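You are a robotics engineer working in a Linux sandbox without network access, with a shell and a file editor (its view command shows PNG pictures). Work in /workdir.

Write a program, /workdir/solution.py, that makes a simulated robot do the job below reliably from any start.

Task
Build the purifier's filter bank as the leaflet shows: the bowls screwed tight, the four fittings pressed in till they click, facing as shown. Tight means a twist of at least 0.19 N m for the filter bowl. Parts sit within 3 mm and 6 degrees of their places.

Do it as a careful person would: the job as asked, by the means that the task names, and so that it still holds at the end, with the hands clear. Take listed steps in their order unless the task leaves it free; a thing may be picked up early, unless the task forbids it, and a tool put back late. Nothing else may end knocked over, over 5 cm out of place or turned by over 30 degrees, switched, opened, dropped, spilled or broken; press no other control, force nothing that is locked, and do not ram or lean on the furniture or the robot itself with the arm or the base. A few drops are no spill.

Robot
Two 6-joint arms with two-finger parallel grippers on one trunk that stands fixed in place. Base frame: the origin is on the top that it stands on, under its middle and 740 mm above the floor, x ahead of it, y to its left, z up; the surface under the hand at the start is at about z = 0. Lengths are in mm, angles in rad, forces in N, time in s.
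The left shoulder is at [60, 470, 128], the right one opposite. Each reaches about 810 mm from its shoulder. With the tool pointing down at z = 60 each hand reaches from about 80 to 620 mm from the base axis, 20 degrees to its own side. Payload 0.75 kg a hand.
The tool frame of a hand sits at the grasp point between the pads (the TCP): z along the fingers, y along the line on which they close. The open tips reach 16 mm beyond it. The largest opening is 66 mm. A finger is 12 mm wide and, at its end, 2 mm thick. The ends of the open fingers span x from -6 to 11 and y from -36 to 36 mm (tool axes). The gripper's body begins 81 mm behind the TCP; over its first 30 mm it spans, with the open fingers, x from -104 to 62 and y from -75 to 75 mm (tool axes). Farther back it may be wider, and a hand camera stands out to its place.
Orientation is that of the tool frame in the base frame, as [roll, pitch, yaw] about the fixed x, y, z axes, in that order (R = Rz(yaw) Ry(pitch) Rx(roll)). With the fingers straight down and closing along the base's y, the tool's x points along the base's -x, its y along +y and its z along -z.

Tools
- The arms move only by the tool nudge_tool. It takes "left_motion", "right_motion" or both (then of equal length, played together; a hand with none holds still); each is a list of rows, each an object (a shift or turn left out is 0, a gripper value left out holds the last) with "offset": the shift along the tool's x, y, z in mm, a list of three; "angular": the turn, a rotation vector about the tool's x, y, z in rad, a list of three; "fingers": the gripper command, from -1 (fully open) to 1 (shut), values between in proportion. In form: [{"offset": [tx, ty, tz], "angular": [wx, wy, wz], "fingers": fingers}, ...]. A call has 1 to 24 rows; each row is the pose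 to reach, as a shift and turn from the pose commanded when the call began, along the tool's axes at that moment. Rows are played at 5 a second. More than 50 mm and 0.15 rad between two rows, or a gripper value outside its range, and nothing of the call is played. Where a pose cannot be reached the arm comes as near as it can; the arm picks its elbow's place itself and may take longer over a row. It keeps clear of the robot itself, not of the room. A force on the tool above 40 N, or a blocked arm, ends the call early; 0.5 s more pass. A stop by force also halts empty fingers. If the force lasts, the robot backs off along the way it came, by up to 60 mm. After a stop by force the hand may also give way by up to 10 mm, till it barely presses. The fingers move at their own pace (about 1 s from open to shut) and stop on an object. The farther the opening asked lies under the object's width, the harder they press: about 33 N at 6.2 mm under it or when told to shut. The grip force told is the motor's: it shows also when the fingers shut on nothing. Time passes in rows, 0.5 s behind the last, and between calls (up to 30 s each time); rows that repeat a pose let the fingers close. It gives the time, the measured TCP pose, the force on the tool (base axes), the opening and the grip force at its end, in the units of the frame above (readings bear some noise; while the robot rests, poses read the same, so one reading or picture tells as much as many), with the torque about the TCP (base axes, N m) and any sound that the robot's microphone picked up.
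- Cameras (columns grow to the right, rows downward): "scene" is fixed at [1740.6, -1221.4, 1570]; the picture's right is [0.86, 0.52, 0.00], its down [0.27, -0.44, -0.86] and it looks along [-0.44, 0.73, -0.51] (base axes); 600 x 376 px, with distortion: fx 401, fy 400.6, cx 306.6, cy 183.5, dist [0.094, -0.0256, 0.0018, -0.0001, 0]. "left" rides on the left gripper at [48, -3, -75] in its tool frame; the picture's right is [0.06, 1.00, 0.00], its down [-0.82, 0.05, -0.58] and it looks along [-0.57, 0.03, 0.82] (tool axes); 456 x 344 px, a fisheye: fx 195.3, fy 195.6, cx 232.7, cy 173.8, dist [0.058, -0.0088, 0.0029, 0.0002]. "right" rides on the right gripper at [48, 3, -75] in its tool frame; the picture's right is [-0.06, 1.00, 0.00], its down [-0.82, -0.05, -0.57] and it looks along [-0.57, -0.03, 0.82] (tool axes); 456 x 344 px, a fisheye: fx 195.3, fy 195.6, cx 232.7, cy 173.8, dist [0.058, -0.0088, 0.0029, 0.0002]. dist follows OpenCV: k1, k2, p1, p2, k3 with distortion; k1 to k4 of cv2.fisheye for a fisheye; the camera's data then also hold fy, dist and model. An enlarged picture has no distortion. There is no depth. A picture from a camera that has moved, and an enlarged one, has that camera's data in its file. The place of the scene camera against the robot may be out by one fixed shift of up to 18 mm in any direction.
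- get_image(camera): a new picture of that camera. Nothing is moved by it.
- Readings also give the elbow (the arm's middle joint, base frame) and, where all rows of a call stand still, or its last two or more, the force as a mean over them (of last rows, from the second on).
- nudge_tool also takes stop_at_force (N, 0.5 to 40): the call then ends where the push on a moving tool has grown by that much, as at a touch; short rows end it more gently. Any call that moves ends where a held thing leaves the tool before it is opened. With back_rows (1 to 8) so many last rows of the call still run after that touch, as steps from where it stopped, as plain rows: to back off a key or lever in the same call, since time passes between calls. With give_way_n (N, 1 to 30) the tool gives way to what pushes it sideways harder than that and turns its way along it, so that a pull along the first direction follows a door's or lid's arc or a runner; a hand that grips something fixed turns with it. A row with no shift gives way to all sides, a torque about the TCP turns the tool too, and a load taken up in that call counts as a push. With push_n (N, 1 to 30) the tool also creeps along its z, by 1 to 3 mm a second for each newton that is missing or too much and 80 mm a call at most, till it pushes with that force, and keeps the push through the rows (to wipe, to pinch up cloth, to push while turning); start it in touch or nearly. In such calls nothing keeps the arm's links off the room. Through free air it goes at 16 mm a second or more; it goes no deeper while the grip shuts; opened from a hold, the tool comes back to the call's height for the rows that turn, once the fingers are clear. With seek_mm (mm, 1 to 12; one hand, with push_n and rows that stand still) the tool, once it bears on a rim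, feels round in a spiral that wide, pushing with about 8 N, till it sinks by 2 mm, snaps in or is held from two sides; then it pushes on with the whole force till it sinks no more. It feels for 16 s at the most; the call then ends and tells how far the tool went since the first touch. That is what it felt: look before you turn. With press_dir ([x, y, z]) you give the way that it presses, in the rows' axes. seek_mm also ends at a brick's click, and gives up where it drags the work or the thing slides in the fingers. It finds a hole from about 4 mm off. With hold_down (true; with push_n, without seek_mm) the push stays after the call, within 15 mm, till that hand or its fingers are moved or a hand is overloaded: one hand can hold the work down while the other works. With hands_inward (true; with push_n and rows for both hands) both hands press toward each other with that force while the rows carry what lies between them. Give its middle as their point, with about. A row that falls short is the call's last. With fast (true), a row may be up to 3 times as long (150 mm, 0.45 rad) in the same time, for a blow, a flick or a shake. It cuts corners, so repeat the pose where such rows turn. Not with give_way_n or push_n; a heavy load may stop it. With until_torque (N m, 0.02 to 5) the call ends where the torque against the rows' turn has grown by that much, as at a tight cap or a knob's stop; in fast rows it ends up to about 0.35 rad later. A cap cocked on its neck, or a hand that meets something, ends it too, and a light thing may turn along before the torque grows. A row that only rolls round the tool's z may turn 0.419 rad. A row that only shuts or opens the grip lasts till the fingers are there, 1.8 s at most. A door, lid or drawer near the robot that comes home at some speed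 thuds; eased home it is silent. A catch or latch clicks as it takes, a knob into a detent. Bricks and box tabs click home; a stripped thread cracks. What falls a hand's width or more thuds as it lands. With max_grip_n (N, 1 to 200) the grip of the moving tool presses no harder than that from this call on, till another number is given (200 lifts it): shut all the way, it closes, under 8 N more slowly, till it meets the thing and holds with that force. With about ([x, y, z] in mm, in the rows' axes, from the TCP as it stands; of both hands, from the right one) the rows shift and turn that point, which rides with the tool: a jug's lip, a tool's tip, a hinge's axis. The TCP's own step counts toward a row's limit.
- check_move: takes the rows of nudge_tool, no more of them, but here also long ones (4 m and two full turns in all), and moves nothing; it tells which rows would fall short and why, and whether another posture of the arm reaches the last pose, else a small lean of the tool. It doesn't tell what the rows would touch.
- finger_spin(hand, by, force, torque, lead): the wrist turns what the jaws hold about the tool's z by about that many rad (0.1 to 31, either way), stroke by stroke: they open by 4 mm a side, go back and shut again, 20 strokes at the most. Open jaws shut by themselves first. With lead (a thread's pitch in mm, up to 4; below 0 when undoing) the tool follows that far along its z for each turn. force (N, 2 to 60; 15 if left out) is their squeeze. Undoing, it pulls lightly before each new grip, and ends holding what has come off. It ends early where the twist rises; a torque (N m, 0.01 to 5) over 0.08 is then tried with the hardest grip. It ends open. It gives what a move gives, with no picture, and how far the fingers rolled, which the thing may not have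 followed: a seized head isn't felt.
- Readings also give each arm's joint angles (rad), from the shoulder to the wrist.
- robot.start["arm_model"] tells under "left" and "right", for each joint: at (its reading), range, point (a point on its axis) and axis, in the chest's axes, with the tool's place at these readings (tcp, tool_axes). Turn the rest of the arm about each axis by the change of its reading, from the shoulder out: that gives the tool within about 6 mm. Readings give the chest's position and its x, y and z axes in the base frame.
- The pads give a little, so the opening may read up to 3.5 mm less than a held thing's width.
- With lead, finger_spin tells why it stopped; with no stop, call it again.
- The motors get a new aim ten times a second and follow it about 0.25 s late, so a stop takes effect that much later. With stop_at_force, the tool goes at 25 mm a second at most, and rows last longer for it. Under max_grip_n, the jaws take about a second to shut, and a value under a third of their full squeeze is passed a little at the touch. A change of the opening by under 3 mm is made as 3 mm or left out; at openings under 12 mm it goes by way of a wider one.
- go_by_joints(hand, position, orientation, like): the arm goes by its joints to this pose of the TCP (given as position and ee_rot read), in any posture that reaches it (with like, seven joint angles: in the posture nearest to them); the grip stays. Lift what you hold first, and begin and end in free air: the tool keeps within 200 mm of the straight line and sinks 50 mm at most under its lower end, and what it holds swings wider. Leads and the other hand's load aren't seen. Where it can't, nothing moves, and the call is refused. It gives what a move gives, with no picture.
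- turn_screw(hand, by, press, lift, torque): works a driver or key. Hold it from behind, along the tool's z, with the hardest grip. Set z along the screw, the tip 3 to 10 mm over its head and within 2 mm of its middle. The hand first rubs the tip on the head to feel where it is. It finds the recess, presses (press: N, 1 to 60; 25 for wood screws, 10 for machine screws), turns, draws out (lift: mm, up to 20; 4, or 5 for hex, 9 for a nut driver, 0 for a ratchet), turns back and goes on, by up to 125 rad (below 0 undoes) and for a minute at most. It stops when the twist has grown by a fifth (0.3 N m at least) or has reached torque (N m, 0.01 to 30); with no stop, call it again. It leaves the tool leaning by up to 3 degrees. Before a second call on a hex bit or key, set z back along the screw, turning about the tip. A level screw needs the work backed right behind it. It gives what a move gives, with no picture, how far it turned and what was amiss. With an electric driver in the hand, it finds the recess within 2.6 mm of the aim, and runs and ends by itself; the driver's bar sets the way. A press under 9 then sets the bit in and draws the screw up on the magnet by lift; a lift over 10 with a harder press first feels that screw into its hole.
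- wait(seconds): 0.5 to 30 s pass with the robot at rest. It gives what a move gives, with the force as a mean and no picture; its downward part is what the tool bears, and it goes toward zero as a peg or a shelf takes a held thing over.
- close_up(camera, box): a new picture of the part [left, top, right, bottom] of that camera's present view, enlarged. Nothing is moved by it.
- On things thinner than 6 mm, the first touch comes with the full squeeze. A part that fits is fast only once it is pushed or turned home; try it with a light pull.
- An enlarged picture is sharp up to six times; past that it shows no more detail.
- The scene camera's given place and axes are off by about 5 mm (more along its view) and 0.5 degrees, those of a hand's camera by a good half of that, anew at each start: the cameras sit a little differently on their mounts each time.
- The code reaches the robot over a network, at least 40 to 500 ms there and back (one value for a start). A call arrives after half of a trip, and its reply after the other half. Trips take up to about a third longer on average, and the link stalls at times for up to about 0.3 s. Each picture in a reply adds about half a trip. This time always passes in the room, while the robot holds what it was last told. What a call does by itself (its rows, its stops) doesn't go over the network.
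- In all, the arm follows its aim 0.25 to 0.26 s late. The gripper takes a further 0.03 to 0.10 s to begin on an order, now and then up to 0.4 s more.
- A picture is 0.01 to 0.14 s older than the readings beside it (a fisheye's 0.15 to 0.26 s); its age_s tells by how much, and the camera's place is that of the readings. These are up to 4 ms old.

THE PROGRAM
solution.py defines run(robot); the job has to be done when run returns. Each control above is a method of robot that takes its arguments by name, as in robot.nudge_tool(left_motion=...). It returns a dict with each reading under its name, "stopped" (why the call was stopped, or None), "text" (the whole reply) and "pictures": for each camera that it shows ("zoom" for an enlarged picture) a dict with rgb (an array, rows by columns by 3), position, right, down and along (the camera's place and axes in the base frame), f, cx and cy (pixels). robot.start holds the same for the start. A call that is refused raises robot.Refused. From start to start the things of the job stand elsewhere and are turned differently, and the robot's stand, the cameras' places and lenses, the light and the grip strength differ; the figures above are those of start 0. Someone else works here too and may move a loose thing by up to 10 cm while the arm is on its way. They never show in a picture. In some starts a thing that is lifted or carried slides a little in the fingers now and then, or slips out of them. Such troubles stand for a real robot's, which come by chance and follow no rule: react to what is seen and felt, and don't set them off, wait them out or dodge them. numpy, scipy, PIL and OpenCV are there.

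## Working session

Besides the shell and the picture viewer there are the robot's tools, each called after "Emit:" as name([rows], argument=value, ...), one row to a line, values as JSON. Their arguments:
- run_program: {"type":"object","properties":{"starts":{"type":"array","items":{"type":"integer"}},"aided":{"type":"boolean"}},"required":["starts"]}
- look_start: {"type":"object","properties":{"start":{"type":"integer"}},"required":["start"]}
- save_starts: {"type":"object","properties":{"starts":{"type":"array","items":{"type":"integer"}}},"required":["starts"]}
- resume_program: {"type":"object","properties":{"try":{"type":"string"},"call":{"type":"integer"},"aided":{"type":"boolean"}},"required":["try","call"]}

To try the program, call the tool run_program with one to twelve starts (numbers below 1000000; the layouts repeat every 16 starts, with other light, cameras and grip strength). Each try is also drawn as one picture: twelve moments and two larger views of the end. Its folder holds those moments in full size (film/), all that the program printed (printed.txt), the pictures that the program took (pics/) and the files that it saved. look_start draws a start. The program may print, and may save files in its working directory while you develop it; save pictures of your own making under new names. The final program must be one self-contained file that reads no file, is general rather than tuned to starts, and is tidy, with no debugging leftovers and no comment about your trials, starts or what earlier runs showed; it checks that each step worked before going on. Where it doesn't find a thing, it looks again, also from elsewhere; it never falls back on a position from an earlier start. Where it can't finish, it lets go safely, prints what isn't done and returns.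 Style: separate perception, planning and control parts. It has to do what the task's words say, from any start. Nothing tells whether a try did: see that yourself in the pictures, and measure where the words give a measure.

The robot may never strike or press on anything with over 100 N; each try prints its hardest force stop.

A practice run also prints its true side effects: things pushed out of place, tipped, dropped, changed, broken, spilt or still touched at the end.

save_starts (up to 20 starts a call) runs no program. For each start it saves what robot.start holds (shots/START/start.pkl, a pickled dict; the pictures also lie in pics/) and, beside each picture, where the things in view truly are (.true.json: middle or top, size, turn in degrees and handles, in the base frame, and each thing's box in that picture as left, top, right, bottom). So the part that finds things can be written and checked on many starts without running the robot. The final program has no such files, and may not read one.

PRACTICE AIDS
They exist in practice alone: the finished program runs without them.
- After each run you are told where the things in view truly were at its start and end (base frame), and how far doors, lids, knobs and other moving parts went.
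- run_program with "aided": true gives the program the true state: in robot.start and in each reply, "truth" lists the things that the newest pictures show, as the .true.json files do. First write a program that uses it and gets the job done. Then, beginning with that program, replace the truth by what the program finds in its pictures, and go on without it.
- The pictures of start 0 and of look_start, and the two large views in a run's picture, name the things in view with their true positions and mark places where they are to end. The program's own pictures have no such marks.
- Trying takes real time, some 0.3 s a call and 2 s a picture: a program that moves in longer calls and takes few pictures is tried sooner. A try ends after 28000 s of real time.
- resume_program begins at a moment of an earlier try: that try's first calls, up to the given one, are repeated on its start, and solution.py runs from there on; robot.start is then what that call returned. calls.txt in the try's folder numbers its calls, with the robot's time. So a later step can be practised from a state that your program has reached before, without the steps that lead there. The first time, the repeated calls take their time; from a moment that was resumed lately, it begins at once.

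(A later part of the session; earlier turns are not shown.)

```bash
cd /workdir; cat src/60_*
```

```text
# ======================================================================================
# Planning
# ======================================================================================

BACK_OFF = 55.0   # how far a hand stands back along its axis before and after a grasp
HOVER = 13.0      # how far a part stands over its seat while it is looked at
LIFT = 32.0       # how far a part is raised straight up from where it stood
LEAST_ROOM, TIGHT_ROOM = 1.0, -1.0   # the room to spare round a hand as a rule, and at a pinch
WORKING_X = 405.0


class Room:
    """The space that some bodies take up."""

    def __init__(self, bodies):
        solids = [(*body.pose.at([a, b]), radius) for body in bodies for a, b, radius in body.shape.solids]
        a, b, self.radii = (np.array(column) for column in zip(*solids, (-Z * 999, -Z * 998, 0)))
        self.starts, self.axes, self.lengths = a, unit(b - a), np.linalg.norm(b - a, axis=1)
        faces = [np.c_[f[:, :3] @ body.pose.R.T, f[:, 3] - f[:, :3] @ body.pose.R.T @ body.pose.p]
                 for body in bodies for f in body.shape.faces] + [np.array([[0, 0, 1, 999]])]
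        self.faces, self.firsts = np.vstack(faces), np.cumsum([0] + [len(f) for f in faces[:-1]])

    def distances(self, points):
        heights = points @ self.axes.T - (self.starts * self.axes).sum(1)
        squares = (points ** 2).sum(1)[:, None] - 2 * points @ self.starts.T + (self.starts ** 2).sum(1)
        radial = np.sqrt(np.maximum(squares - heights ** 2, 0)) - self.radii
        axial = np.maximum(-heights, heights - self.lengths) - 0.6
        rounds = np.maximum(radial, axial)
        rounds = np.where((radial > 0) & (axial > 0), np.hypot(radial, axial), rounds)
        blocks = np.maximum.reduceat(points @ self.faces[:, :3].T + self.faces[:, 3], self.firsts, axis=1)
        return np.minimum(rounds.min(1), blocks.min(1))

    def hand_clearance(self, tool, opening):
        points, needs = hand_points(round(opening))
        return float((self.distances(tool.at(points)) - needs).min())

    def clearance(self, arm, tool, opening, floor=TRAY_RIM, load=None):
        """The least room round an arm and its load; that round its links counts half. The fingertips
        may go down to a floor, which is known well; all else keeps above a tray's rim round that floor."""
        points, needs = hand_points(round(opening))
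        heights = tool.at(points)[:, 2] - needs - np.where(points[:, 2] > -12, floor - 3, min(floor + 8, TRAY_RIM))
        links, radii = arm.kinematics.links(tool)
        least = min(self.hand_clearance(tool, opening), heights.min(), (self.distances(links) - radii).min() / 2,
                    links[-1, 2] - 60)
        if load:
            skin = (tool @ load.hold).at(load.part.kind.shape.skin)
            least = min(least, self.distances(skin).min(), skin[:, 2].min() - TRAY_RIM)
        return float(least)


def posture_cost(arm, tool):
    """How awkward a pose is for an arm, without bound where it cannot be taken."""
    kinematics = arm.kinematics
    stretch = kinematics.stretch(tool)
    if stretch > 594:
        return np.inf
    q = arm.model.readings(tool)
    if q[4] < 0.3 or np.any(q < kinematics.LOW + 0.08) or np.any(q > kinematics.HIGH - 0.08):
        return np.inf
    return (max(stretch - 545, 0) / 25) ** 2 + (q[3] / 1.6) ** 2 + (q[5] / 2.5) ** 2 + (max(0.7 - q[4], 0) / 0.4) ** 2


def crowding_cost(clearance, least=LEAST_ROOM):
    return np.inf if clearance < least else (max(9 - clearance, 0) / 3.3) ** 2


def repeat_cost(tool, miss):
    """How much speaks against a pose for being like one at which a grasp has failed."""
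    twist = miss.twist_to(tool)
    return 4 * max(1 - np.linalg.norm(twist[:3]) / 25 - np.linalg.norm(twist[3:]), 0)


def backed(tool, distance=BACK_OFF):
    return tool.shifted(-distance * tool.axis)


def clear_of(kind, tool):
    """The poses by which a hand leaves a part. From a seal, the fingers first go straight up."""
    return [tool.shifted(Z * 9), backed(tool.shifted(Z * 9), BACK_OFF - 9)] if kind is SEAL else [backed(tool)]


def opened(width, stand):
    """The opening with which a part is met or left: narrow on the crowded head, else wide."""
    return min(width + (9 if stand.seat else 15), FULL_OPENING)


def cheapest(options, further_cost):
    """Of pairs of first cost and option, the pair that is least once a further cost is added."""
    best = (np.inf, None)
    for cost, option in sorted(options, key=lambda pair: pair[0]):
        if cost >= best[0]:
            break
        best = min(best, (cost + further_cost(option), option), key=lambda pair: pair[0])
    return best


@dataclass(eq=False)
class Stand:
    """Where a part stands or is to stand: poses that are as good as each other, how far it goes
    straight up from there to get clear, and its seat if that is on the head. A final stand is
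    one at which it is pressed home. The misses are those of the part that stands there."""

    poses: list
    rise: float = LIFT
    seat: tuple = None
    final: bool = False
    misses: tuple = ()


@dataclass
class Move:
    """One carry of a part: the arm, the pose to which its grasp refers, and where the part goes."""

    cost: float
    arm: Arm = None
    part: Part = None
    pose: Pose = None
    grasp: Grasp = None
    target: Stand = None


class Planner:
    """Chooses grasps, postures and paths that keep the arms clear of the world and of each other."""

    REGRASP_COST = 5.0

    def __init__(self, world, arms):
        self.world, self.arms, self.least_room = world, arms, LEAST_ROOM

    def other(self, arm):
        return self.arms[1 - self.arms.index(arm)]

    def room(self, but=None):
        return Room(self.world.bodies(but))

    def room_with_other_arm(self, arm):
        other = self.other(arm)
        elbow, wrist = other.kinematics.chain(other.kinematics.inverse(other.tool))[2][2:4]
        bodies = [Body(hand_shape(round(other.opening)), other.tool), Body(Shape(solids=[(elbow, wrist, 42)]), Pose())]
        return Room(self.world.bodies() + bodies)

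    # -- stands --------------------------------------------------------------------------

    def stand_of(self, part):
        rise = part.kind.entries[0] + HOVER - part.pose.p[2] if part.seat else LIFT
        return Stand(part.kind.alike(self.world.pose_of(part)), rise, part.seat, misses=part.misses)

    def stand_on(self, kind, seat, final=True, yaw=None):
        z = TUBE_TOP + 5 if kind is SEAL else LOOSE if kind.clicks and not final else kind.home
        pose = self.world.head @ upright((*seat, z), (kind.facing or 0.0) if yaw is None else yaw)
        return Stand(kind.alike(pose), kind.entries[0] + HOVER - z, seat, final)

    def stations(self, part):
        """The stands at which a part can be put down to be taken again in another way."""
        kind, world, yaws = part.kind, self.world, np.arange(0, 360, 30) * DEG
        taken = [other.seat for other in world.parts if other is not part]
        seats = [seat for seat in (PORTS if kind.clicks else SOCKETS if kind is TUBE else []) if seat not in taken]
        stands = [self.stand_on(kind, seat, False, yaw) for seat in ([part.seat] if part.clicked else seats)
                  for yaw in (yaws + 15 * DEG if kind.facing is not None else [0.0])]
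        if part.clicked:
            return stands
        points = world.clearings + list(world.head.at([(112, y, 0) for y in (-30, 0, 30, 60)]))
        poses = [Pose(point) for point in points if kind.radius > 15]
        if part.pose and part.pose.axis[2] < 0.7:
            poses += [part.pose.turned_about(part.pose.at(kind.middle), Z * yaw) for yaw in yaws[1:]]
        if not kind.clicks:
            poses += [upright(point, yaw) @ pose for point in world.clearings for yaw in yaws for pose in kind.lying(0)]
        room = self.room(part)
        return stands + [Stand(kind.alike(pose)) for pose in poses if room.distances(pose.at(kind.shape.skin)).min() > 8]

    # -- picking and placing -------------------------------------------------------------

    def access(self, arm, kind, stand, grasp, room, least_room):
        """The cost of the best way for an arm to be at a stand with a grasp, and the part's pose then."""
        floor = min(stand.poses[0].at(kind.shape.skin)[:, 2].min() - 1, TRAY_RIM)

        def postures(pose):
            tool = pose @ grasp.tool
            cost = posture_cost(arm, tool) if tool.axis[2] < -0.3 else np.inf
            if cost < np.inf:
                cost = max(cost, posture_cost(arm, backed(tool)), posture_cost(arm, tool.shifted(Z * stand.rise)))
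            return cost + sum(repeat_cost(tool.shifted(-pose.at(kind.middle)), miss) for miss in stand.misses)

        def crowding(pose):
            tool, least = pose @ grasp.tool, np.inf
            steps = [(backed(tool, d), opened(grasp.width, stand)) for d in (0, 18, 36, BACK_OFF)]
            steps += [(tool.shifted(Z * z), grasp.width) for z in np.linspace(0, stand.rise, int(stand.rise / 25) + 2)]
            for step, opening in steps:
                least = min(least, room.clearance(arm, step, opening, floor))
                if least < least_room:
                    break
            return crowding_cost(least, least_room)

        return cheapest([(postures(pose), pose) for pose in stand.poses], crowding)

    def pushing(self, part):
        """The best way to push a seal down its tube."""
        world, kind = self.world, part.kind
        room = Room([Body(LEAFLET.shape, world.leaflet)]
                    + [world.body_of(other) for other in world.parts if other.pose and other.seat != part.seat])
        stand = Stand(kind.alike(world.head @ upright((*part.seat, kind.home))), TUBE_TOP + HOVER - kind.home, part.seat)
        askew = part.pose.axis[2] < np.cos(6 * DEG)
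        pushes = SEAL_SLIDES if part.pose.p[2] > SLID + (-1 if askew else 4) else SEAL_PRESSES
        ways = [(*self.access(arm, kind, stand, push, room, self.least_room), arm, push)
                for arm, push in product(self.arms, pushes)]
        cost, pose, arm, push = min(ways, key=lambda way: way[0] + way[3].cost)
        return Move(cost, arm, part, pose, push, stand) if cost < np.inf else Move(cost)

    def route(self, part, target):
        """The first carry of the best way to get a part to a stand, straight or by a station."""
        kind, room, source = part.kind, self.room(part), self.stand_of(part)
        ways = list(product(self.arms, kind.grasps))

        @lru_cache(None)
        def access(stand, arm, grasp):
            return self.access(arm, kind, stand, grasp, room, self.least_room)

        def carry(start, end, bound):
            """The best arm and grasp from one stand to another, the first of which is weighed first."""
            options = [(grasp.cost + access(start, arm, grasp)[0], (arm, grasp)) for arm, grasp in ways]
            return cheapest([option for option in options if option[0] < bound], lambda way: access(end, *way)[0])

        (cost, way), end = carry(source, target, np.inf), target
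        if cost > self.REGRASP_COST:
            for station in self.stations(part):
                first, first_way = carry(source, station, cost - self.REGRASP_COST)
                if first < np.inf:
                    total = self.REGRASP_COST + first + carry(target, station, cost - self.REGRASP_COST - first)[0]
                    if total < cost:
                        cost, way, end = total, first_way, station
        if cost == np.inf:
            return Move(cost)
        arm, grasp = way
        return Move(cost, arm, part, access(source, arm, grasp)[1], grasp, end)

    def landing(self, arm, stands):
        """Of some stands, the one at which an arm best puts down its load, and the load's pose there."""
        load, room = arm.load, self.room()
        grasp = Grasp(load.hold.inverse(), load.width)
        options = [(*self.access(arm, load.part.kind, stand, grasp, room, TIGHT_ROOM), stand) for stand in stands]
        cost, pose, stand = min(options, key=lambda option: option[0], default=(np.inf, None, None))
        return (stand, pose) if cost < np.inf else None

    # -- shifting the head ---------------------------------------------------------------

    def forks(self, goal, world=None):
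        """For each arm a way to straddle the head so that it can be slid to a pose, or None."""
        world = world or self.world
        start = world.head
        heads = [start.twisted(start.twist_to(goal) * share) for share in np.linspace(0, 1, 5)]
        rooms = [Room(world.with_head_at(head).bodies()) for head in heads]
        choice = WALL_FORKS + (BOWL_FORKS if all(world.is_done(BOWL, seat) for seat in SOCKETS) else [])
        found = []
        for arm in self.arms:
            def crowding(fork):
                steps = [(room, head @ fork.tool) for room, head in zip(rooms, heads)]
                steps += [(room, backed(tool, d)) for room, tool in (steps[0], steps[-1]) for d in (25, BACK_OFF)]
                return crowding_cost(min(room.clearance(arm, tool, fork.width) for room, tool in steps))

            options = [(fork.cost + max(posture_cost(arm, backed(head @ fork.tool, d))
                                        for head, d in product((start, goal), (0, BACK_OFF))), fork)
                       for fork in choice if fork.tool.p[1] * arm.sign > 0]
            found.append(cheapest(options, crowding)[1])
        return found if all(found) else None

    def working_place(self):
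        """The nearest place to the robot, down to where both arms reach all seats well, to which the
        head can be slid without touching the leaflet, and from which it can be slid back once built."""
        head, leaflet = self.world.head, Room([Body(LEAFLET.shape, self.world.leaflet)])
        built = copy(self.world)
        built.parts = [Part(kind, upright((*seat, kind.home), kind.facing or 0.0), seat, True) for kind, seat in STEPS]
        back = np.linspace((WALL_X - 2, -150, 2), (WALL_X - 2, 150, 2), 16)
        for x in np.arange(min(WORKING_X, head.p[0]), head.p[0] + 1, 5):
            goal = upright((x, head.p[1], 0))
            if leaflet.distances(goal.at(back)).min() > 10 and self.forks(goal) and self.forks(goal, built):
                return goal
        return head

    # -- screwing ------------------------------------------------------------------------

    def stroke(self, part):
        """The best arm and grasp for turning a bowl, with the yaws between which it can swing. The
        steeper the hand stands, the better it feels the twist."""
        room, best = self.room(part), (np.inf, None)
        for arm, grasp in product(self.arms, grasps((0, 0, 97), 53, [0], (0, 8, 15, 22, 30, 40), 6.0)):
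            toward = bearing(self.world.pose_of(part).p - arm.kinematics.shoulder) - self.world.head.yaw

            def fits(yaw):
                tools = [self.world.head @ upright((*part.seat, z), yaw) @ grasp.tool for z in (BOWL.home, THREAD_START)]
                return (all(posture_cost(arm, tool) < 2.6 for tool in [*tools, backed(tools[1])])
                        and room.clearance(arm, tools[0], FULL_OPENING) > 4)

            ends = [list(takewhile(fits, toward + way * np.arange(0, 126, 5) * DEG))[-1:] for way in (1, -1)]
            if all(ends) and ends[0][0] - ends[1][0] > 0.5:
                (first,), (last,) = ends
                best = min(best, (3.0 / (first - last) + 2.5 * lean_of(grasp.tool), (arm, grasp, first, last)),
                           key=lambda pair: pair[0])
        return best[1]

    # -- paths ---------------------------------------------------------------------------

    def path(self, arm, goal, opening):
        """Joint readings, one a row, that take an arm to a pose: straight up, across by the
        joints and straight down, as low as leaves enough room."""
        room, start = self.room_with_other_arm(arm), arm.tool
        opening = max(opening, arm.opening)

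        def clearance(tool):
            return room.clearance(arm, tool, opening, load=arm.load)

        ends = [(tool.p, clearance(tool)) for tool in (start, goal)]
        best = (-np.inf, None, None)
        for height, middle in product((0, 110, 150, 190, 240, 300), (False, True)):
            vias = [within_reach(arm, tool.shifted(Z * max(height - tool.p[2], 0))) for tool in (start, goal)]
            if middle:
                halfway = (vias[0].p + vias[1].p) / 2
                vias.insert(1, within_reach(arm, vias[0].twisted(vias[0].twist_to(vias[1]) / 2).shifted(
                    Z * 30 + X * max(420 - halfway[0], 0))))
            qs = arm.line(start, vias[0], arm.FAST)
            for a, b in zip(vias, vias[1:]):
                qs += arm.arc(a, b)
            qs += arm.line(vias[-1], goal, arm.FAST)
            if any(q[4] < 0.15 or np.any(q < arm.kinematics.LOW) or np.any(q > arm.kinematics.HIGH) for q in qs):
                continue
            tools = [arm.model.tool(q) for q in in_steps(qs, 2)]
            found = np.array([clearance(tool) for tool in tools])
            wanted = [min([18] + [free + 0.25 * np.linalg.norm(tool.p - p) for p, free in ends]) for tool in tools]
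            spare = (found - wanted).min()
            if spare > -1.5:
                return qs
            best = max(best, (spare, found.min(), qs), key=lambda option: option[0])
        if best[2] is None or best[1] < min(2, *(free - 1 for _, free in ends)):
            raise Trouble(f"the {arm.side} arm has no clear way")
        return best[2]


def in_steps(qs, count):
    return qs[:1] + [a + (b - a) * (i + 1) / count for a, b in zip(qs, qs[1:]) for i in range(count)]


def parking(arm):
    return Pose((330, arm.sign * 440, 290), tool_axes(0, 0.1))


def viewpoint(arm, target, distance, heading=0.0, lean=0.2, roll=0.0):
    """A pose from which a hand points at a target, leaning further where it has to reach."""
    for lean in np.arange(lean, 1.15, 0.03):
        axes = tool_axes(bearing(target - arm.kinematics.shoulder) + arm.sign * heading, lean) @ turn(-Z * arm.sign * roll)
        tool = Pose(target - axes[:, 2] * distance, axes)
        if arm.kinematics.stretch(tool) < 580:
            break
    return within_reach(arm, tool)


def within_reach(arm, tool, stretch=594.0):
    """A pose drawn toward the shoulder till the arm reaches it."""
    while arm.kinematics.stretch(tool) > stretch:
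        tool = tool.shifted(4 * unit((arm.kinematics.shoulder - tool.p + arm.kinematics.HAND * tool.axis) * [1, 1, 0.1]))
    return tool
```

```bash
cd /workdir; cat src/70_* src/90_*
```

```text
# ======================================================================================
# Skills: getting about and looking
# ======================================================================================

# The views of the head from which an arm is calibrated: distance, heading, lean and roll.
CALIBRATION_VIEWS = [(230, 0.5, 0.15, 0.2), (190, 0.7, 0.55, 0.0), (190, 0.0, 0.75, 0.6),
                     (130, -0.3, 0.3, -0.3), (130, -0.1, 0.1, 0.9), (130, 0.6, 0.3, -0.6)]
SPARE_VIEWS = [(250, 0.0, 0.3, 0.0), (200, 0.4, 0.4, 0.5), (160, 0.2, 0.5, -0.4), (160, 0.3, 0.2, 0.4)]
HEAD_GUESS = upright((460, 0, 0))
HEAD_CORNERS = [(x, y, COLLAR_TOP) for x in (-55, 60) for y in (-135, 135)]
USUAL_CAST = np.array([0.0, 0.0, -0.02])   # the tint of the head's white for which the colours are told apart
TRAY_PLACES = [(400, 260), (560, 260), (560, 450), (400, 470)]
SEARCH_PLACES = [(x, y, 0) for x in (330, 470, 610) for y in range(-600, 601, 200)]


class Scout:
    """Takes the hands to where they have to be, and looks through their cameras."""

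    def __init__(self, world, arms):
        self.world, self.arms = world, arms
        self.planner, self.tracker = Planner(world, arms), Tracker(world)

    # -- getting about -------------------------------------------------------------------

    def transfer(self, arm, goal, opening=None):
        arm.follow(self.planner.path(arm, goal, opening or 0), rest=2, opening=opening)
        if not arm.in_step:
            arm.travel(goal)

    def park(self, arm):
        if np.linalg.norm(arm.tool.p - parking(arm).p) > 40:
            self.transfer(arm, parking(arm))

    def go(self, arm, goal, opening=None):
        """Takes one hand to a pose, with the other one out of its way."""
        self.park(self.planner.other(arm))
        self.transfer(arm, goal, opening)

    def go_to_see(self, arm, target, *way):
        """Points a hand at a target, if there is room for that."""
        tool = viewpoint(arm, target, *way)
        if self.planner.room().clearance(arm, tool, FULL_OPENING, load=arm.load) < 7:
            return False
        with suppress(Trouble):
            self.go(arm, tool, None if arm.load else FULL_OPENING)
            return True
        return False

    # -- the first look round ------------------------------------------------------------

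    def calibrate(self):
        """Finds the head, and from several views of it the errors of both arms."""
        sightings = []
        for arm in self.arms:
            arm.travel(Pose((350, arm.sign * 430, 300), tool_axes(0, 0.1)))
        for arm in self.arms:
            casts = []
            for way in CALIBRATION_VIEWS + SPARE_VIEWS:
                if len(casts) < len(CALIBRATION_VIEWS):
                    self.sight_head(arm, way, sightings, casts)
            if len(casts) < 4:
                raise Trouble(f"the {arm.side} hand does not find the filter head")
            arm.cast = np.median(casts, axis=0) - USUAL_CAST
            note('cast', arm.side, (100 * arm.cast).round())  #dev
            arm.move(Pose((350, arm.sign * 330, 280), tool_axes(-arm.sign * 0.4, 0.2)))

    def sight_head(self, arm, way, sightings, casts):
        """Adds what one more view of the head tells about an arm and its camera."""
        head = self.world.head or HEAD_GUESS
        arm.move(viewpoint(arm, head.at(Z * COLLAR_TOP), *way), rest=2)
        view = arm.look(head.at(HEAD_CORNERS), 15 if casts else 45)
        body, fit = uncertain(HEAD.shape, head, 4, 4, 4, 0.02, 0.02, 0.02), Fit()
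        if len(casts) >= 2:
            fit = fit_body(view, body, (), (14, 10, 6, 4, 3))
        if not is_met(fit, 0.55):
            body, fit = find_head(view) or (body, fit)
        if is_met(fit, 0.5):
            sightings.append(Sighting.of(arm.model, view.q, view, body, fit))
            casts.append(colour_cast(view, body.pose))
            guess = self.world.head or upright(body.pose.p * [1, 1, 0], body.pose.yaw)
            self.world.head = calibrate([other.model for other in self.arms], sightings, guess)[0]
            note('calib', arm.side, fit.count, round(fit.share, 2), self.world.head.p, round(self.world.head.yaw / DEG, 1))  #dev

    def survey(self):
        """Looks at the leaflet and over both trays."""
        views = {}
        for arm in self.arms:
            tools = [Pose((420, arm.sign * 330, 300), tool_axes(-arm.sign * 1.9, 0.55))]
            tools += [viewpoint(arm, np.array([x, arm.sign * y, 0.0]), 290) for x, y in TRAY_PLACES]
            views[arm] = [self.wide_view(arm, tool) for tool in tools]
            arm.move(parking(arm), speed=Arm.FAST)
        self.tracker.find_leaflet([view for arm in self.arms for view in views[arm][:2]])
        for lean in (0.4, 0.7):
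            if not self.world.leaflet:
                tools = [Pose((480, arm.sign * 280, 320), tool_axes(-arm.sign * 2.1, lean)) for arm in self.arms]
                self.tracker.find_leaflet([self.wide_view(arm, tool) for arm, tool in zip(self.arms, tools)])
        if not self.world.leaflet:
            raise Trouble("the leaflet is not found, so the arms cannot keep clear of it")
        for arm, kinds in zip(self.arms, TRAYS):
            parts = [part for part in self.world.parts if part.kind in kinds]
            area = np.sort([[260, arm.sign * 100], [700, arm.sign * 620]], axis=0)
            self.tracker.find_parts(views[arm], parts, area, True)
        self.tracker.note_trays()

    @staticmethod
    def wide_view(arm, tool):
        arm.move(tool, speed=230, rest=2)
        return arm.look()

    # -- looking again -------------------------------------------------------------------

    def hunt(self, part):
        """Searches for a missing part, beginning where it is likely to be."""
        near = np.array([470, 330 if part.kind in TRAYS[0] else -400, 0]) if part.near is None else part.near
        places = sorted(SEARCH_PLACES, key=lambda place: np.linalg.norm((place - near)[:2]))
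        self.tracker.phantoms = []
        if not self.search_seat(part, near) and not any(
                self.search_table(part, place) for place in np.array([near * [1, 1, 0], *places], float)):
            raise Hopeless(f"the {part.kind.name} is not found")

    def search_seat(self, part, near):
        """Whether a missing part sits on a seat over which it was lost."""
        world, kind = self.world, part.kind
        seat = world.seat_under(near, 30)
        if seat not in (PORTS if kind.clicks else SOCKETS) or world.part_on(seat, kind):
            return False
        part.pose, part.seat = upright((*seat, LOOSE if kind is BOWL or kind.clicks else kind.home), kind.facing or 0.0), seat
        if not self.look_round(self.arms[int(seat[1] < 0)], part, True):
            world.lose(part, near)
        return bool(part.pose)

    def search_table(self, part, place):
        """Whether a missing part is found round a place, and stands up to a close look."""
        arm, views, near = self.arms[int(place[1] < 0)], [], part.near
        for way in ((-0.3, 0.2, 0.0), (0.5, 0.2, 0.5), (0.1, 0.1, 0.0), (0.8, 0.4, 0.0)):
            if len(views) < 2 and self.go_to_see(arm, place, 270, *way):
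                views.append(arm.look())
        for _ in range(2 if views else 0):
            self.tracker.find_parts(views, [part], [place[:2] - 130, place[:2] + 130], False)
            if not part.pose or self.look_round(arm, part):
                break
            self.tracker.phantoms.append(self.world.body_of(part))
            self.world.lose(part, near)
        return bool(part.pose)

    def see_head(self, arm, seat=(0, 0)):
        """The head's pose as an arm sees it round a seat."""
        near = np.clip([(seat[0] + x, seat[1] + y, COLLAR_TOP) for x in (-85, 85) for y in (-95, 95)],
                       (-55, -140, 0), (65, 140, COLLAR_TOP))
        pose = self.tracker.follow_head(arm.look(self.world.head.at(near), 6), arm.load)
        pose = pose or self.tracker.follow_head(arm.look(), arm.load)
        if not pose:
            raise HeadLost("the filter head is not where it was")
        return pose

    def refind_head(self):
        """Looks for the head from above, first where it was and then all over."""
        for arm, way in product(self.arms, SPARE_VIEWS[:2]):
            if self.go_to_see(arm, self.world.head.at(Z * 90), *way):
                view = arm.look(self.world.head.at(HEAD_CORNERS), 45)
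                if self.tracker.follow_head(view, arm.load):
                    return
                old, found = self.world.head, find_head(view)
                self.world.head = upright(found[0].pose.p * [1, 1, 0], found[0].pose.yaw) if found else old
                if found and self.tracker.follow_head(view, arm.load):
                    return
                self.world.head = old
        raise Hopeless("the filter head is not found")

    def see_part(self, arm, part, anywhere=False):
        """Whether a part is where it is believed to be. The belief is refined if so."""
        head = self.see_head(arm, part.seat) if part.seat else None
        pose = self.world.pose_of(part)
        skin = pose.at(part.kind.shape.skin)
        if part.seat and part.kind.facing is not None:
            skin = np.vstack([skin, circle(pose.at(Z * 30), Z, 22, 8)])
        rises = np.array([part.kind.home, part.kind.entries[0]]) - pose.p[2] if anywhere else (-5, 5)
        view = arm.look(np.vstack([skin + Z * rise for rise in rises]), 14)
        return self.tracker.follow_seated(view, head, part, anywhere) if part.seat else self.tracker.follow_loose(view, part)

    def look_round(self, arm, part, anywhere=False):
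        """Whether a part is where it is believed to be, as seen from one of several sides."""
        on_tube, looks = part.kind is SEAL and bool(part.seat), 0
        middle = self.world.head.at((*part.seat, 85)) if on_tube else self.world.pose_of(part).at(part.kind.middle)
        for other, heading in product((arm, self.planner.other(arm)), (0.0, 0.7, -0.5)):
            if looks < 3 and self.go_to_see(other, middle, 110 + part.kind.height / 2, heading, 0.15):
                looks += 1
                if self.see_part(other, part, anywhere or on_tube):
                    return True
        return False

    def examine(self, arm, part):
        return self.see_part(arm, part) or self.look_round(arm, part)

    def confirm(self, arm, part):
        """Makes sure that a part is where it is believed to be."""
        if not self.examine(arm, part):
            self.world.lose(part, self.world.pose_of(part).at(part.kind.middle))
            raise Trouble(f"the {part.kind.name} is not where it should be")

    def watch(self, arm, part):
        """Makes sure that a hand on its way to a part sees it, and much as it was."""
        before = part.pose
        if not self.see_part(arm, part):
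            self.confirm(arm, part)
            raise Trouble(f"the {part.kind.name} was hard to see")
        if np.linalg.norm(before.twist_to(part.pose)[3:]) > 14 * DEG:
            raise Trouble(f"the {part.kind.name} has turned")

    def check_load(self, arm):
        """Sees how the held part lies in the hand."""
        load = arm.load
        seen = self.tracker.follow_load(arm.look((arm.tool @ load.hold).at(load.part.kind.shape.skin), 12), load)
        if not seen and not arm.grips(load.width):
            arm.load = None
            self.world.lose(load.part, arm.tool.p)
            raise Trouble(f"the {load.part.kind.name} has slipped out")
# ======================================================================================
# The job
# ======================================================================================

# Once the bowls are on, the hand that reaches these fittings on their tray no longer reaches their
# ports. So they wait loosely in their ports, turned aside, till it is their turn to be fitted.
SET_READY = [(INLET, PORTS[0]), (GAUGE, PORTS[1])]
TURNED_ASIDE = 16 * DEG
ATTEMPTS = 16


class Job:
    """Works through the leaflet's steps, and takes up again what goes wrong."""

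    def __init__(self, robot):
        link = Link(robot)
        self.world, self.arms = World(), [Arm(link, "left"), Arm(link, "right")]
        self.scout = Scout(self.world, self.arms)
        self.fitter, self.planner = Fitter(self.scout), self.scout.planner
        self.home = self.working_place = None

    def prepare(self):
        self.scout.calibrate()
        self.scout.survey()
        self.home = self.world.head
        self.persist("finding the parts", self.find_parts)
        self.working_place = self.planner.working_place()

    def build(self):
        self.work_through(SET_READY, final=False)
        self.work_through(STEPS)
        self.persist("checking the fittings", self.inspect)
        self.work_through(STEPS)

    def work_through(self, steps, final=True):
        for kind, seat in steps:
            if not self.world.is_done(kind, seat):
                note('=== STEP', kind.name, seat[1], final)  #dev
                self.planner.least_room = LEAST_ROOM
                self.keep_head_at(self.working_place, 20, 6 * DEG)
                self.persist(f"fitting the {kind.name}", self.advance, kind, seat, final)

    def inspect(self):
        """Looks at how the fittings face, in case a hand has brushed one."""
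        note('=== STEP', 'inspect')  #dev
        for part in self.world.parts:
            if part.kind.facing is not None and self.scout.look_round(self.arms[int(part.seat[1] < 0)], part):
                part.accept(2.5)
        return True

    def persist(self, what, action, *arguments, attempts=ATTEMPTS):
        """Repeats an action till it tells that there is no more to do."""
        for _ in range(attempts):
            try:
                if action(*arguments):
                    return
            except Trouble as trouble:
                print(f"While {what}: {trouble}.")
                self.recover(trouble)
        raise Hopeless(f"{what} does not work out")

    def recover(self, trouble):
        for arm in self.arms:
            with suppress(Trouble):
                self.fitter.back_out(arm)
        if isinstance(trouble, HeadLost):
            self.scout.refind_head()
        if isinstance(trouble, Cramped):
            self.planner.least_room = TIGHT_ROOM
            self.keep_head_at(self.working_place, 6, 2 * DEG)

    def find_parts(self):
        held = [arm.load.part for arm in self.arms if arm.load]
        for part in self.world.parts:
            if not part.pose and part not in held:
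                self.scout.hunt(part)
        return True

    def keep_head_at(self, goal, shift, yaw):
        """Slides the head toward or away from the robot, and turns it, if it is too far from a pose."""
        def slide():
            head = self.world.head
            if abs(head.p[0] - goal.p[0]) < shift and abs(wrap(head.yaw - goal.yaw)) < yaw:
                return True
            note('slide from', head.p, round(head.yaw / DEG, 1), 'to', goal.p, round(goal.yaw / DEG, 1))  #dev
            self.fitter.slide_head(upright((goal.p[0], head.p[1], 0), goal.yaw))
            return False

        with suppress(Hopeless):
            self.persist("sliding the head", slide, attempts=3)

    def advance(self, kind, seat, final):
        """Does the next thing that brings a part of some kind onto a seat."""
        there, yaw = self.world.part_on(seat, kind), None if final else kind.facing + TURNED_ASIDE
        if there and (there.done if final else abs(wrap(there.pose.yaw - yaw)) < 7 * DEG):
            return True
        self.find_parts()
        target = self.planner.stand_on(kind, seat, final, yaw)
        holder = next((arm for arm in self.arms if arm.load), None)
        if holder:
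            self.fitter.deliver(holder, target)
        elif there and kind is BOWL and (there.turned or there.pose.p[2] < THREAD_START + 3 and there.pose.axis[2] > np.cos(4.5 * DEG)):
            self.fitter.tighten(there)
        elif there and kind is SEAL:
            move = self.planner.pushing(there)
            if not move.arm:
                raise Cramped("neither hand can push the seal down")
            note('PUSH', round(move.cost, 1), move.arm.side, 'hd/lean', [round(a / DEG) for t in [move.pose @ move.grasp.tool] for a in (bearing(t.axis), np.arccos(-t.axis[2]))])  #dev
            self.fitter.push_down(move)
        else:
            parts = [there] if there else [part for part in self.world.parts if part.kind is kind and not part.done]
            move = min((self.planner.route(part, target) for part in parts), key=lambda move: move.cost)
            if not move.arm:
                raise Cramped(f"there is no way to get the {kind.name} to its seat")
            note('MOVE', round(move.cost, 1), move.arm.side, move.pose.p.round(), '->', move.target.seat, 'hd/lean', [round(a / DEG) for t in [move.pose @ move.grasp.tool] for a in (bearing(t.axis), np.arccos(-t.axis[2]))])  #dev
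            self.fitter.carry(move)
        return False

    def tidy_up(self):
        """Puts down what is still held, puts the head back where it stood, and takes the hands clear."""
        for arm in self.arms:
            if arm.load:
                with suppress(Trouble):
                    self.fitter.lay_down(arm)
        note('=== STEP', 'tidy')  #dev
        if self.home:
            self.keep_head_at(self.home, 22, 12 * DEG)
        for arm in self.arms:
            with suppress(Trouble):
                self.scout.park(arm)

    def report(self):
        missing = [f"{kind.name} ({'port' if kind.clicks else 'socket'} {(PORTS if kind.clicks else SOCKETS).index(seat) + 1})"
                   for kind, seat in STEPS if not self.world.is_done(kind, seat)]
        print("Not done: " + ", ".join(missing) + "." if missing else "The filter bank is built.")


def run(robot):
    job = Job(robot)
    try:
        job.prepare()
        job.build()
    except (Trouble, Hopeless) as trouble:
        print(f"Giving up: {trouble}.")
    job.tidy_up()
    job.report()
```

```bash
cd /workdir; cat src/80_*
```

```text
# ======================================================================================
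# Skills: handling
# ======================================================================================

NEAR = 30.0          # how far a hand stands back for its last look before a grasp


def close_in(arm, tool, short):
    """From where the fingers are just clear of a part, goes on till some way short of a grasp."""
    arm.settle(backed(tool, NEAR), backed(tool, NEAR).p, 2.0)
    arm.move(backed(tool, short), speed=70, rest=2)


def is_engaged(kind, z):
    """Whether a part whose foot is at some height over its seat may hold fast enough to lift the head."""
    return kind is not BOWL and z < kind.entries[-1] - 2


class Descent:
    """Takes a part down the upright over a seat. Heights and offsets are those of the part's foot."""

    STEP = 15.0
    FIRM = 6.0       # how much more force than made a part slide shows that it goes no farther
    STRAIN = 27.0    # the reading in N that keeps well short of a stop by force, at which the arm backs off

    def __init__(self, scout, arm, load, seat, pose):
        self.scout, self.arm, self.load, self.seat, self.kind = scout, arm, load, seat, load.part.kind
        self.place = upright((*seat, 0), (scout.world.head.inverse() @ pose).yaw)
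        self.frame, self.aside = scout.world.head @ self.place, np.zeros(3)

    def look(self):
        if self.arm.load:
            self.scout.check_load(self.arm)
        self.frame = self.scout.see_head(self.arm, self.seat) @ self.place

    def tool(self, z, aside=(0, 0, 0)):
        return self.frame @ Pose(np.add(Z * z, aside)) @ self.load.hold.inverse()

    @property
    def point(self):
        return self.arm.tool.at(self.load.hold.p)

    @property
    def foot(self):
        return self.frame.local(self.point)

    @property
    def strained(self):
        return self.arm.reading("wrist_force")[2] > self.STRAIN

    def line_up(self, entry):
        """Brings the foot close over the place at which it enters."""
        self.arm.move(self.tool(entry + HOVER - 3), speed=60, rest=2)
        self.look()
        for z in (7, 4, 3, 3):
            self.arm.move(self.tool(entry + z), speed=40)
            note('  hover', z, self.foot - Z * entry)  #dev
            if z < 7 and np.linalg.norm(self.foot[:2]) < 0.7:
                return

    def thread(self, entry):
        """Lowers the part till its foot has passed a height. Where it is held up, it feels round."""
        for attempt in range(5):
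            self.line_up(entry)
            self.arm.move(self.tool(entry - 7), speed=25, free=False)
            for radius in (1.2, 2.2, 3.2, None):
                note('  TRY', self.kind.name, attempt, radius, self.foot - Z * entry, 'F', self.arm.reading('wrist_force'))  #dev
                if self.foot[2] < entry - 2.8:
                    return
                if radius:
                    ring = [*circle(np.zeros(3), Z, radius, 8), np.zeros(3)]
                    self.arm.press([self.tool(entry - 4, aside) for aside in ring], self.point, 2.0)
            self.arm.move(self.tool(entry + HOVER, self.foot * [1, 1, 0]), speed=50, free=False)
        raise Trouble(f"the {self.kind.name} does not go onto its seat")

    def lower(self, z):
        self.arm.move(self.tool(z), speed=50, free=False)
        note('  low', z, self.foot, 'F', self.arm.reading('wrist_force'))  #dev

    def shove(self, goal, force, step=STEP):
        """Presses one step on toward a height. Tells whether the part stuck, and the force by which it lags."""
        start = self.foot[2]
        end = max(start - step, min(goal, start) - 2)
        with suppress(Stopped):
            self.arm.press([self.tool(z, self.aside) for z in np.linspace(start, end, 4)[1:]], self.point, force)
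        foot = self.foot
        note('  push', round(force, 1), foot, 'lag', round(foot[2] - end, 1), 'aside', self.aside[:2], 'F', self.arm.reading('wrist_force'), self.arm.opening, self.arm.link.sounds)  #dev
        self.aside = np.clip(self.aside - 0.5 * foot * [1, 1, 0], -4, 4)
        return start - foot[2] < 1.2, self.arm.hardness(self.point) * (foot[2] - end)

    def slide(self, goal, force, most):
        """Takes a tight part down to a height, or till it sticks under the most force that it may get."""
        lag = np.inf
        while self.foot[2] > goal + 1:
            stuck, lag = self.shove(goal, force, self.STEP if lag < 3 else self.STEP / 2)
            if stuck and (force > most - 1 or self.strained):
                return
            force = np.clip(force + max(lag, 3 if stuck else -3) * (not self.strained), 0, most)

    def push(self, goal, most):
        """Takes the foot down to a height, pressing the harder the more it lags, till it clicks or
        stands up to a firm press. Tells whether it got there."""
        force, enough = 0.0, self.FIRM
        self.arm.link.sounds = ""
        while self.foot[2] > goal - 8:
            stuck, lag = self.shove(goal, force)
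            if self.kind.clicks and self.arm.link.sounds:
                return True
            there = self.foot[2] < goal + 2 and not self.kind.clicks
            if stuck and (force > most - 1 or there and (force > enough - 1 or self.strained)):
                return there
            enough = enough if stuck else force + self.FIRM
            force = np.clip(force + max(lag, self.FIRM if stuck else -self.FIRM), 0, most)
        return False


class Screwing:
    """Screws a bowl down stroke by stroke. The hand presses on it all the while, which keeps the
    loose head from turning along till the bowl is well tight. Twists are in N m."""

    PRESS = 9.0
    FREE_RUN = 800 * DEG   # how far a bowl surely turns before it meets its seat
    RISING, TIGHT = 0.17, 0.38
    PAD_MOMENT = 0.33      # the most that the pads bear across the bowl, which a leaning wrist feels too

    def __init__(self, scout, part, arm, grasp, first, last):
        self.scout, self.part, self.arm, self.grasp, self.first, self.last = scout, part, arm, grasp, first, last
        self.head, self.yaw = scout.world.head, first
        self.doubt = self.PAD_MOMENT * np.tan(lean_of(grasp.tool))

    @property
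    def height(self):
        return max(THREAD_START - PITCH * self.part.turned / (2 * np.pi), BOWL.home)

    def tool(self, yaw, sink=0.0):
        return self.head @ upright((*self.part.seat, self.height - sink), yaw) @ self.grasp.tool

    def swing(self, yaw, sink=0.0):
        """The poses by which the hand goes round to a yaw."""
        yaws, self.yaw = np.linspace(self.yaw, yaw, int(abs(yaw - self.yaw) / 0.13) + 2)[1:], yaw
        return [self.tool(step, sink) for step in yaws]

    def take_hold(self):
        arm = self.arm
        arm.follow([arm.model.readings(tool) for tool in self.swing(self.first)], rest=2)
        self.head = self.scout.see_head(arm, self.part.seat)
        arm.settle(self.tool(self.first), self.tool(self.first).p, 1.0)
        arm.grip(0)
        if not arm.grips(self.grasp.width):
            raise Trouble("the filter bowl is not between the fingers")

    def stroke(self):
        """Turns on for one stroke, by small steps near the seat. Tells whether the bowl is tight,
        as shown by the twist or by the head, which begins to turn along."""
        arm, part, head_yaws = self.arm, self.part, []
        log = []  #dev
        while self.yaw > self.last + 0.01:
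            free = 0.0 if arm.twist > self.RISING + self.doubt else self.FREE_RUN - part.turned
            step = min(np.clip(free, 5 * DEG, 37 * DEG), self.yaw - self.last)
            part.turned += step
            arm.press(self.swing(self.yaw - step, 1.0), arm.tool.p, self.PRESS)
            log.append(round(arm.twist, 2))  #dev
            if not arm.grips(self.grasp.width):
                raise Trouble("the filter bowl has slipped from the fingers")
            twist = arm.twist
            head_yaws = head_yaws + [self.scout.see_head(arm, part.seat).yaw] if twist > self.RISING else []
            if twist > self.TIGHT + self.doubt or head_yaws and wrap(head_yaws[0] - head_yaws[-1]) > 2.5 * DEG:
                note('  tight', round(part.turned / DEG), log, np.array(head_yaws) / DEG)  #dev
                return True
        note('  turned', round(part.turned / DEG), log, arm.opening, 'head', self.scout.world.head.p[:2], round(self.scout.world.head.yaw / DEG, 1))  #dev
        return False

    def run(self):
        """Tells whether the bowl got tight."""
        arm, part, tight = self.arm, self.part, False
        self.scout.go(arm, backed(self.tool(self.first)), FULL_OPENING)
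        self.head = self.scout.see_head(arm, part.seat)
        arm.move(backed(self.tool(self.first), NEAR), speed=70)
        close_in(arm, self.tool(self.first), 0)
        while not tight and part.turned < 2 * self.FREE_RUN:
            self.take_hold()
            tight = self.stroke()
            part.pose = upright((*part.seat, self.height))
            arm.relax()
            arm.grip(FULL_OPENING)
        arm.move(backed(arm.tool), speed=80, rest=2, free=False)
        return tight


class Fitter:
    """Picks parts up, puts them in place, tightens bowls and slides the head."""

    def __init__(self, scout):
        self.scout, self.world, self.planner = scout, scout.world, scout.planner

    def carry(self, move):
        """Takes a part to its target. One that is on its target's seat already is only set right there."""
        arm, source = move.arm, self.planner.stand_of(move.part)
        stays = move.part.centred and source.seat == move.target.seat and is_engaged(move.part.kind, move.pose.p[2])
        self.take(move, source)
        if stays:
            stand, pose = self.planner.landing(arm, [move.target]) or (move.target, move.target.poses[0])
            descent = Descent(self.scout, arm, arm.load, stand.seat, pose)
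            descent.look()
            self.leave_on_seat(descent, stand)
        else:
            arm.move(arm.tool.shifted(Z * source.rise), speed=60, rest=2, free=False)
            self.scout.check_load(arm)
            self.deliver(arm, move.target)

    def take(self, move, stand):
        arm, part, grasp = move.arm, move.part, move.grasp
        self.world.set(part, move.pose, part.seat)

        def tool():
            return self.world.pose_of(part) @ grasp.tool

        self.scout.go(arm, backed(tool()), opened(grasp.width, stand))
        self.scout.watch(arm, part)
        arm.move(backed(tool(), NEAR), speed=70, rest=2)
        self.scout.watch(arm, part)
        part.misses += (tool().shifted(-self.world.pose_of(part).at(part.kind.middle)),)
        close_in(arm, tool(), 3)
        arm.settle(tool(), tool().p, 1.2)
        note('  at grasp', tool().twist_to(arm.tool)[:3])  #dev
        arm.grip(0)
        note('  gripped', arm.opening, arm.reading('finger_force'), tool().twist_to(arm.tool)[:3])  #dev
        if not arm.grips(grasp.width):
            arm.grip(opened(grasp.width, stand))
            raise Trouble(f"the {part.kind.name} is not between the fingers")
        part.misses, hold = (), arm.tool.inverse() @ self.world.pose_of(part)
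        middle = hold.at(grasp.tool.p)
        squared = turn_vector(turn_between(hold.R @ grasp.tool.R[:, 1], Y))
        arm.load = Load(part, hold.turned_about(middle, squared).shifted(-middle * Y), grasp.width)
        self.world.lose(part, arm.tool.p)

    def deliver(self, arm, target):
        """Puts an arm's load on a target, or on a station if it is held so that it cannot get there."""
        part = arm.load.part
        landing = self.planner.landing(arm, [target]) or self.planner.landing(arm, self.planner.stations(part))
        if not landing:
            self.lay_down(arm)
            raise Trouble(f"the {part.kind.name} was held askew")
        stand, pose = landing
        self.scout.go(arm, pose.shifted(Z * stand.rise) @ arm.load.hold.inverse())
        if stand.seat:
            descent = Descent(self.scout, arm, arm.load, stand.seat, pose)
            descent.look()
            if part.kind is SEAL:
                descent.line_up(TUBE_TOP)
            for entry in part.kind.entries if part.kind is not SEAL else ():
                descent.thread(entry)
            self.leave_on_seat(descent, stand)
        else:
            self.scout.check_load(arm)
            arm.move(*[pose.shifted(Z * z) @ arm.load.hold.inverse() for z in (20, 6)], speed=50)
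            arm.move(pose.shifted(-2 * Z) @ arm.load.hold.inverse(), speed=25, free=False)
            self.let_go(arm, stand, pose)
            self.scout.confirm(arm, part)

    def leave_on_seat(self, descent, stand):
        """Takes a part down as far as it goes in the hand, lets go, and checks where it is."""
        arm, kind, part, home = descent.arm, descent.kind, descent.load.part, False
        if kind is SEAL:
            descent.slide(PERCH, 0.0, 5.0)
        elif kind is BOWL or kind.clicks and not stand.final:
            descent.lower(LOOSE - 1)
        elif kind.clicks:
            descent.lower(descent.foot[2])
            home = part.clicked = part.clicked or descent.push(kind.home, kind.push)
        else:
            home = descent.push(kind.home, kind.push) and arm.grips(descent.load.width) and stand.final
        self.let_go(arm, stand, self.world.head @ descent.place.shifted(Z * (kind.home if home else descent.foot[2])))
        if home:
            self.scout.examine(arm, part)
            part.accept(2.5)
        else:
            self.scout.confirm(arm, part)

    def push_down(self, move):
        """Takes a seal down its tube, by its rim or with the fingertips on it."""
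        arm, part, kind, width = move.arm, move.part, move.part.kind, move.grasp.width
        descent, z = Descent(self.scout, arm, Load(part, move.grasp.tool.inverse(), width), part.seat, move.pose), part.pose.p[2]
        by_rim = move.grasp in SEAL_SLIDES
        self.scout.go(arm, descent.tool(TUBE_TOP + HOVER + 4), width + 8 * by_rim)
        descent.look()
        descent.line_up(z + 7 * by_rim)
        if by_rim:
            self.grip_squarely(descent, z)
            descent.slide(SLID, 6.0, 22.0)
        else:
            descent.push(kind.home, kind.push)
        part.pose = descent.place.shifted(Z * max(descent.foot[2], kind.home))
        arm.relax()
        arm.grip(width + 2.5)
        arm.move(*clear_of(kind, arm.tool), speed=80, rest=2, free=False)
        self.scout.confirm(arm, part)
        part.accept(1.3)

    def grip_squarely(self, descent, z):
        """Grips a seal on its tube, and sets it level if it is wedged askew. About the jaws' line
        the hand turns to or from a pose that leans more; across it, only well above the collar."""
        arm, load, tool = descent.arm, descent.load, descent.tool(z)
        middle, jaws = descent.frame.at(Z * z + SEAL.middle), tool.R[:, 1]
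        slant = turn_vector(turn_between(Z, self.world.pose_of(load.part).axis))
        slant *= np.linalg.norm(slant) > 5 * DEG
        pitch = slant @ jaws
        first = tool.turned_about(middle, jaws * min(pitch, 0) + (slant - pitch * jaws) * (z > COLLAR_TOP + 8))
        second = tool.turned_about(middle, jaws * min(-pitch, 0))
        arm.move(first, speed=30)
        arm.settle(first, middle, 0.9)
        arm.grip(0)
        note('  gripped', arm.opening, descent.foot - Z * z, 'slant', round(pitch / DEG), round(np.linalg.norm(slant) / DEG))  #dev
        if slant.any():
            arm.move(second, speed=40, free=False)
            load.hold = second.inverse() @ descent.frame @ Pose(Z * z)

    def let_go(self, arm, stand, pose):
        load = arm.load
        arm.relax()
        arm.grip(opened(load.width, stand))
        arm.load = None
        self.world.set(load.part, pose, stand.seat)
        arm.move(*clear_of(load.part.kind, arm.tool), speed=80, rest=2, free=False)

    def lay_down(self, arm):
        """Lowers a load just as it is held onto free table in front of the head, and lets go."""
        load = arm.load
        pose = arm.tool @ load.hold
        skin = pose.at(load.part.kind.shape.skin)
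        step = self.world.head.at((125, arm.sign * 70, 0)) - [*skin.mean(0)[:2], skin[:, 2].min()]
        tool = within_reach(arm, arm.tool.shifted(step))
        points, _ = hand_points(round(arm.opening))
        tool = tool.shifted(Z * max(0.0, 2 - tool.at(points)[:, 2].min()))
        self.scout.go(arm, tool.shifted(Z * 45))
        arm.move(tool, speed=40, free=False)
        self.let_go(arm, Stand([]), tool @ load.hold)
        self.world.lose(load.part, tool.p)

    def tighten(self, part):
        stroke = self.planner.stroke(part)
        if not stroke:
            raise Cramped("neither hand can turn the filter bowl")
        note('stroke', stroke[0].side, round(lean_of(stroke[1].tool) / DEG), round((stroke[2] - stroke[3]) / DEG))  #dev
        if not Screwing(self.scout, part, *stroke).run():
            part.turned = 0.0
            self.scout.confirm(stroke[0], part)
            raise Trouble("the filter bowl turns without getting tight")
        self.scout.examine(stroke[0], part)
        part.accept(5.0 if part.turned > Screwing.FREE_RUN else 2.5)

    # -- shifting the head ---------------------------------------------------------------

    def slide_head(self, goal):
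        """Slides the head to a pose, with the fingers of both hands astride it."""
        forks = dict(zip(self.scout.arms, self.planner.forks(goal) or ()))
        if not forks:
            raise Hopeless("the hands have no room to slide the filter head")
        note('forks', [(fork.width, fork.tool.p.round(), round(lean_of(fork.tool) / DEG)) for fork in forks.values()])  #dev
        for arm, fork in forks.items():
            self.scout.transfer(arm, backed(self.world.head @ fork.tool), fork.width)
        for arm, fork in forks.items():
            tool = self.scout.see_head(arm, (0, arm.sign * 80)) @ fork.tool
            arm.move(backed(tool, 30), speed=70)
            arm.settle(backed(tool, 30), tool.p, 1.5)
            arm.move(tool, speed=50)
        ends = {arm: goal @ fork.tool for arm, fork in forks.items()}
        slack = {arm: goal.R[:, 0] * np.clip((end.p - arm.tool.p) @ goal.R[:, 0], -6, 6) for arm, end in ends.items()}
        move_together({arm: end.shifted(slack[arm]) for arm, end in ends.items()}, 40)
        self.world.head = goal
        move_together(ends, 40)
        move_together({arm: backed(end) for arm, end in ends.items()}, 70)
        self.scout.see_head(self.scout.arms[0], (0, 80))

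    # -- getting out of trouble ----------------------------------------------------------

    def back_out(self, arm):
        """Takes a hand clear of what it is at, noting a load that has slipped out."""
        load = arm.load
        if load and not arm.grips(load.width):
            self.world.lose(load.part, arm.tool.p)
            arm.load = load = None
        if load:
            kind, pose = load.part.kind, arm.tool @ load.hold
            foot, seat = self.world.head.local(pose.p), self.world.seat_under(pose.p, 7)
            clear = max(kind.entries) + HOVER if np.all(np.abs(foot[:2]) < (70, 150)) else 40
            if seat and is_engaged(kind, foot[2]):
                self.let_go(arm, Stand([], seat=seat), pose)
            elif foot[2] < clear:
                arm.move(arm.tool.shifted(Z * (clear - foot[2])), speed=50, free=False)
        elif self.planner.room().hand_clearance(arm.tool, arm.opening) < 10 or arm.tool.p[2] < 60:
            if arm.reading("finger_force") > 5:
                arm.grip(arm.opening + 12)
            arm.move(backed(arm.tool), speed=60, free=False)
```

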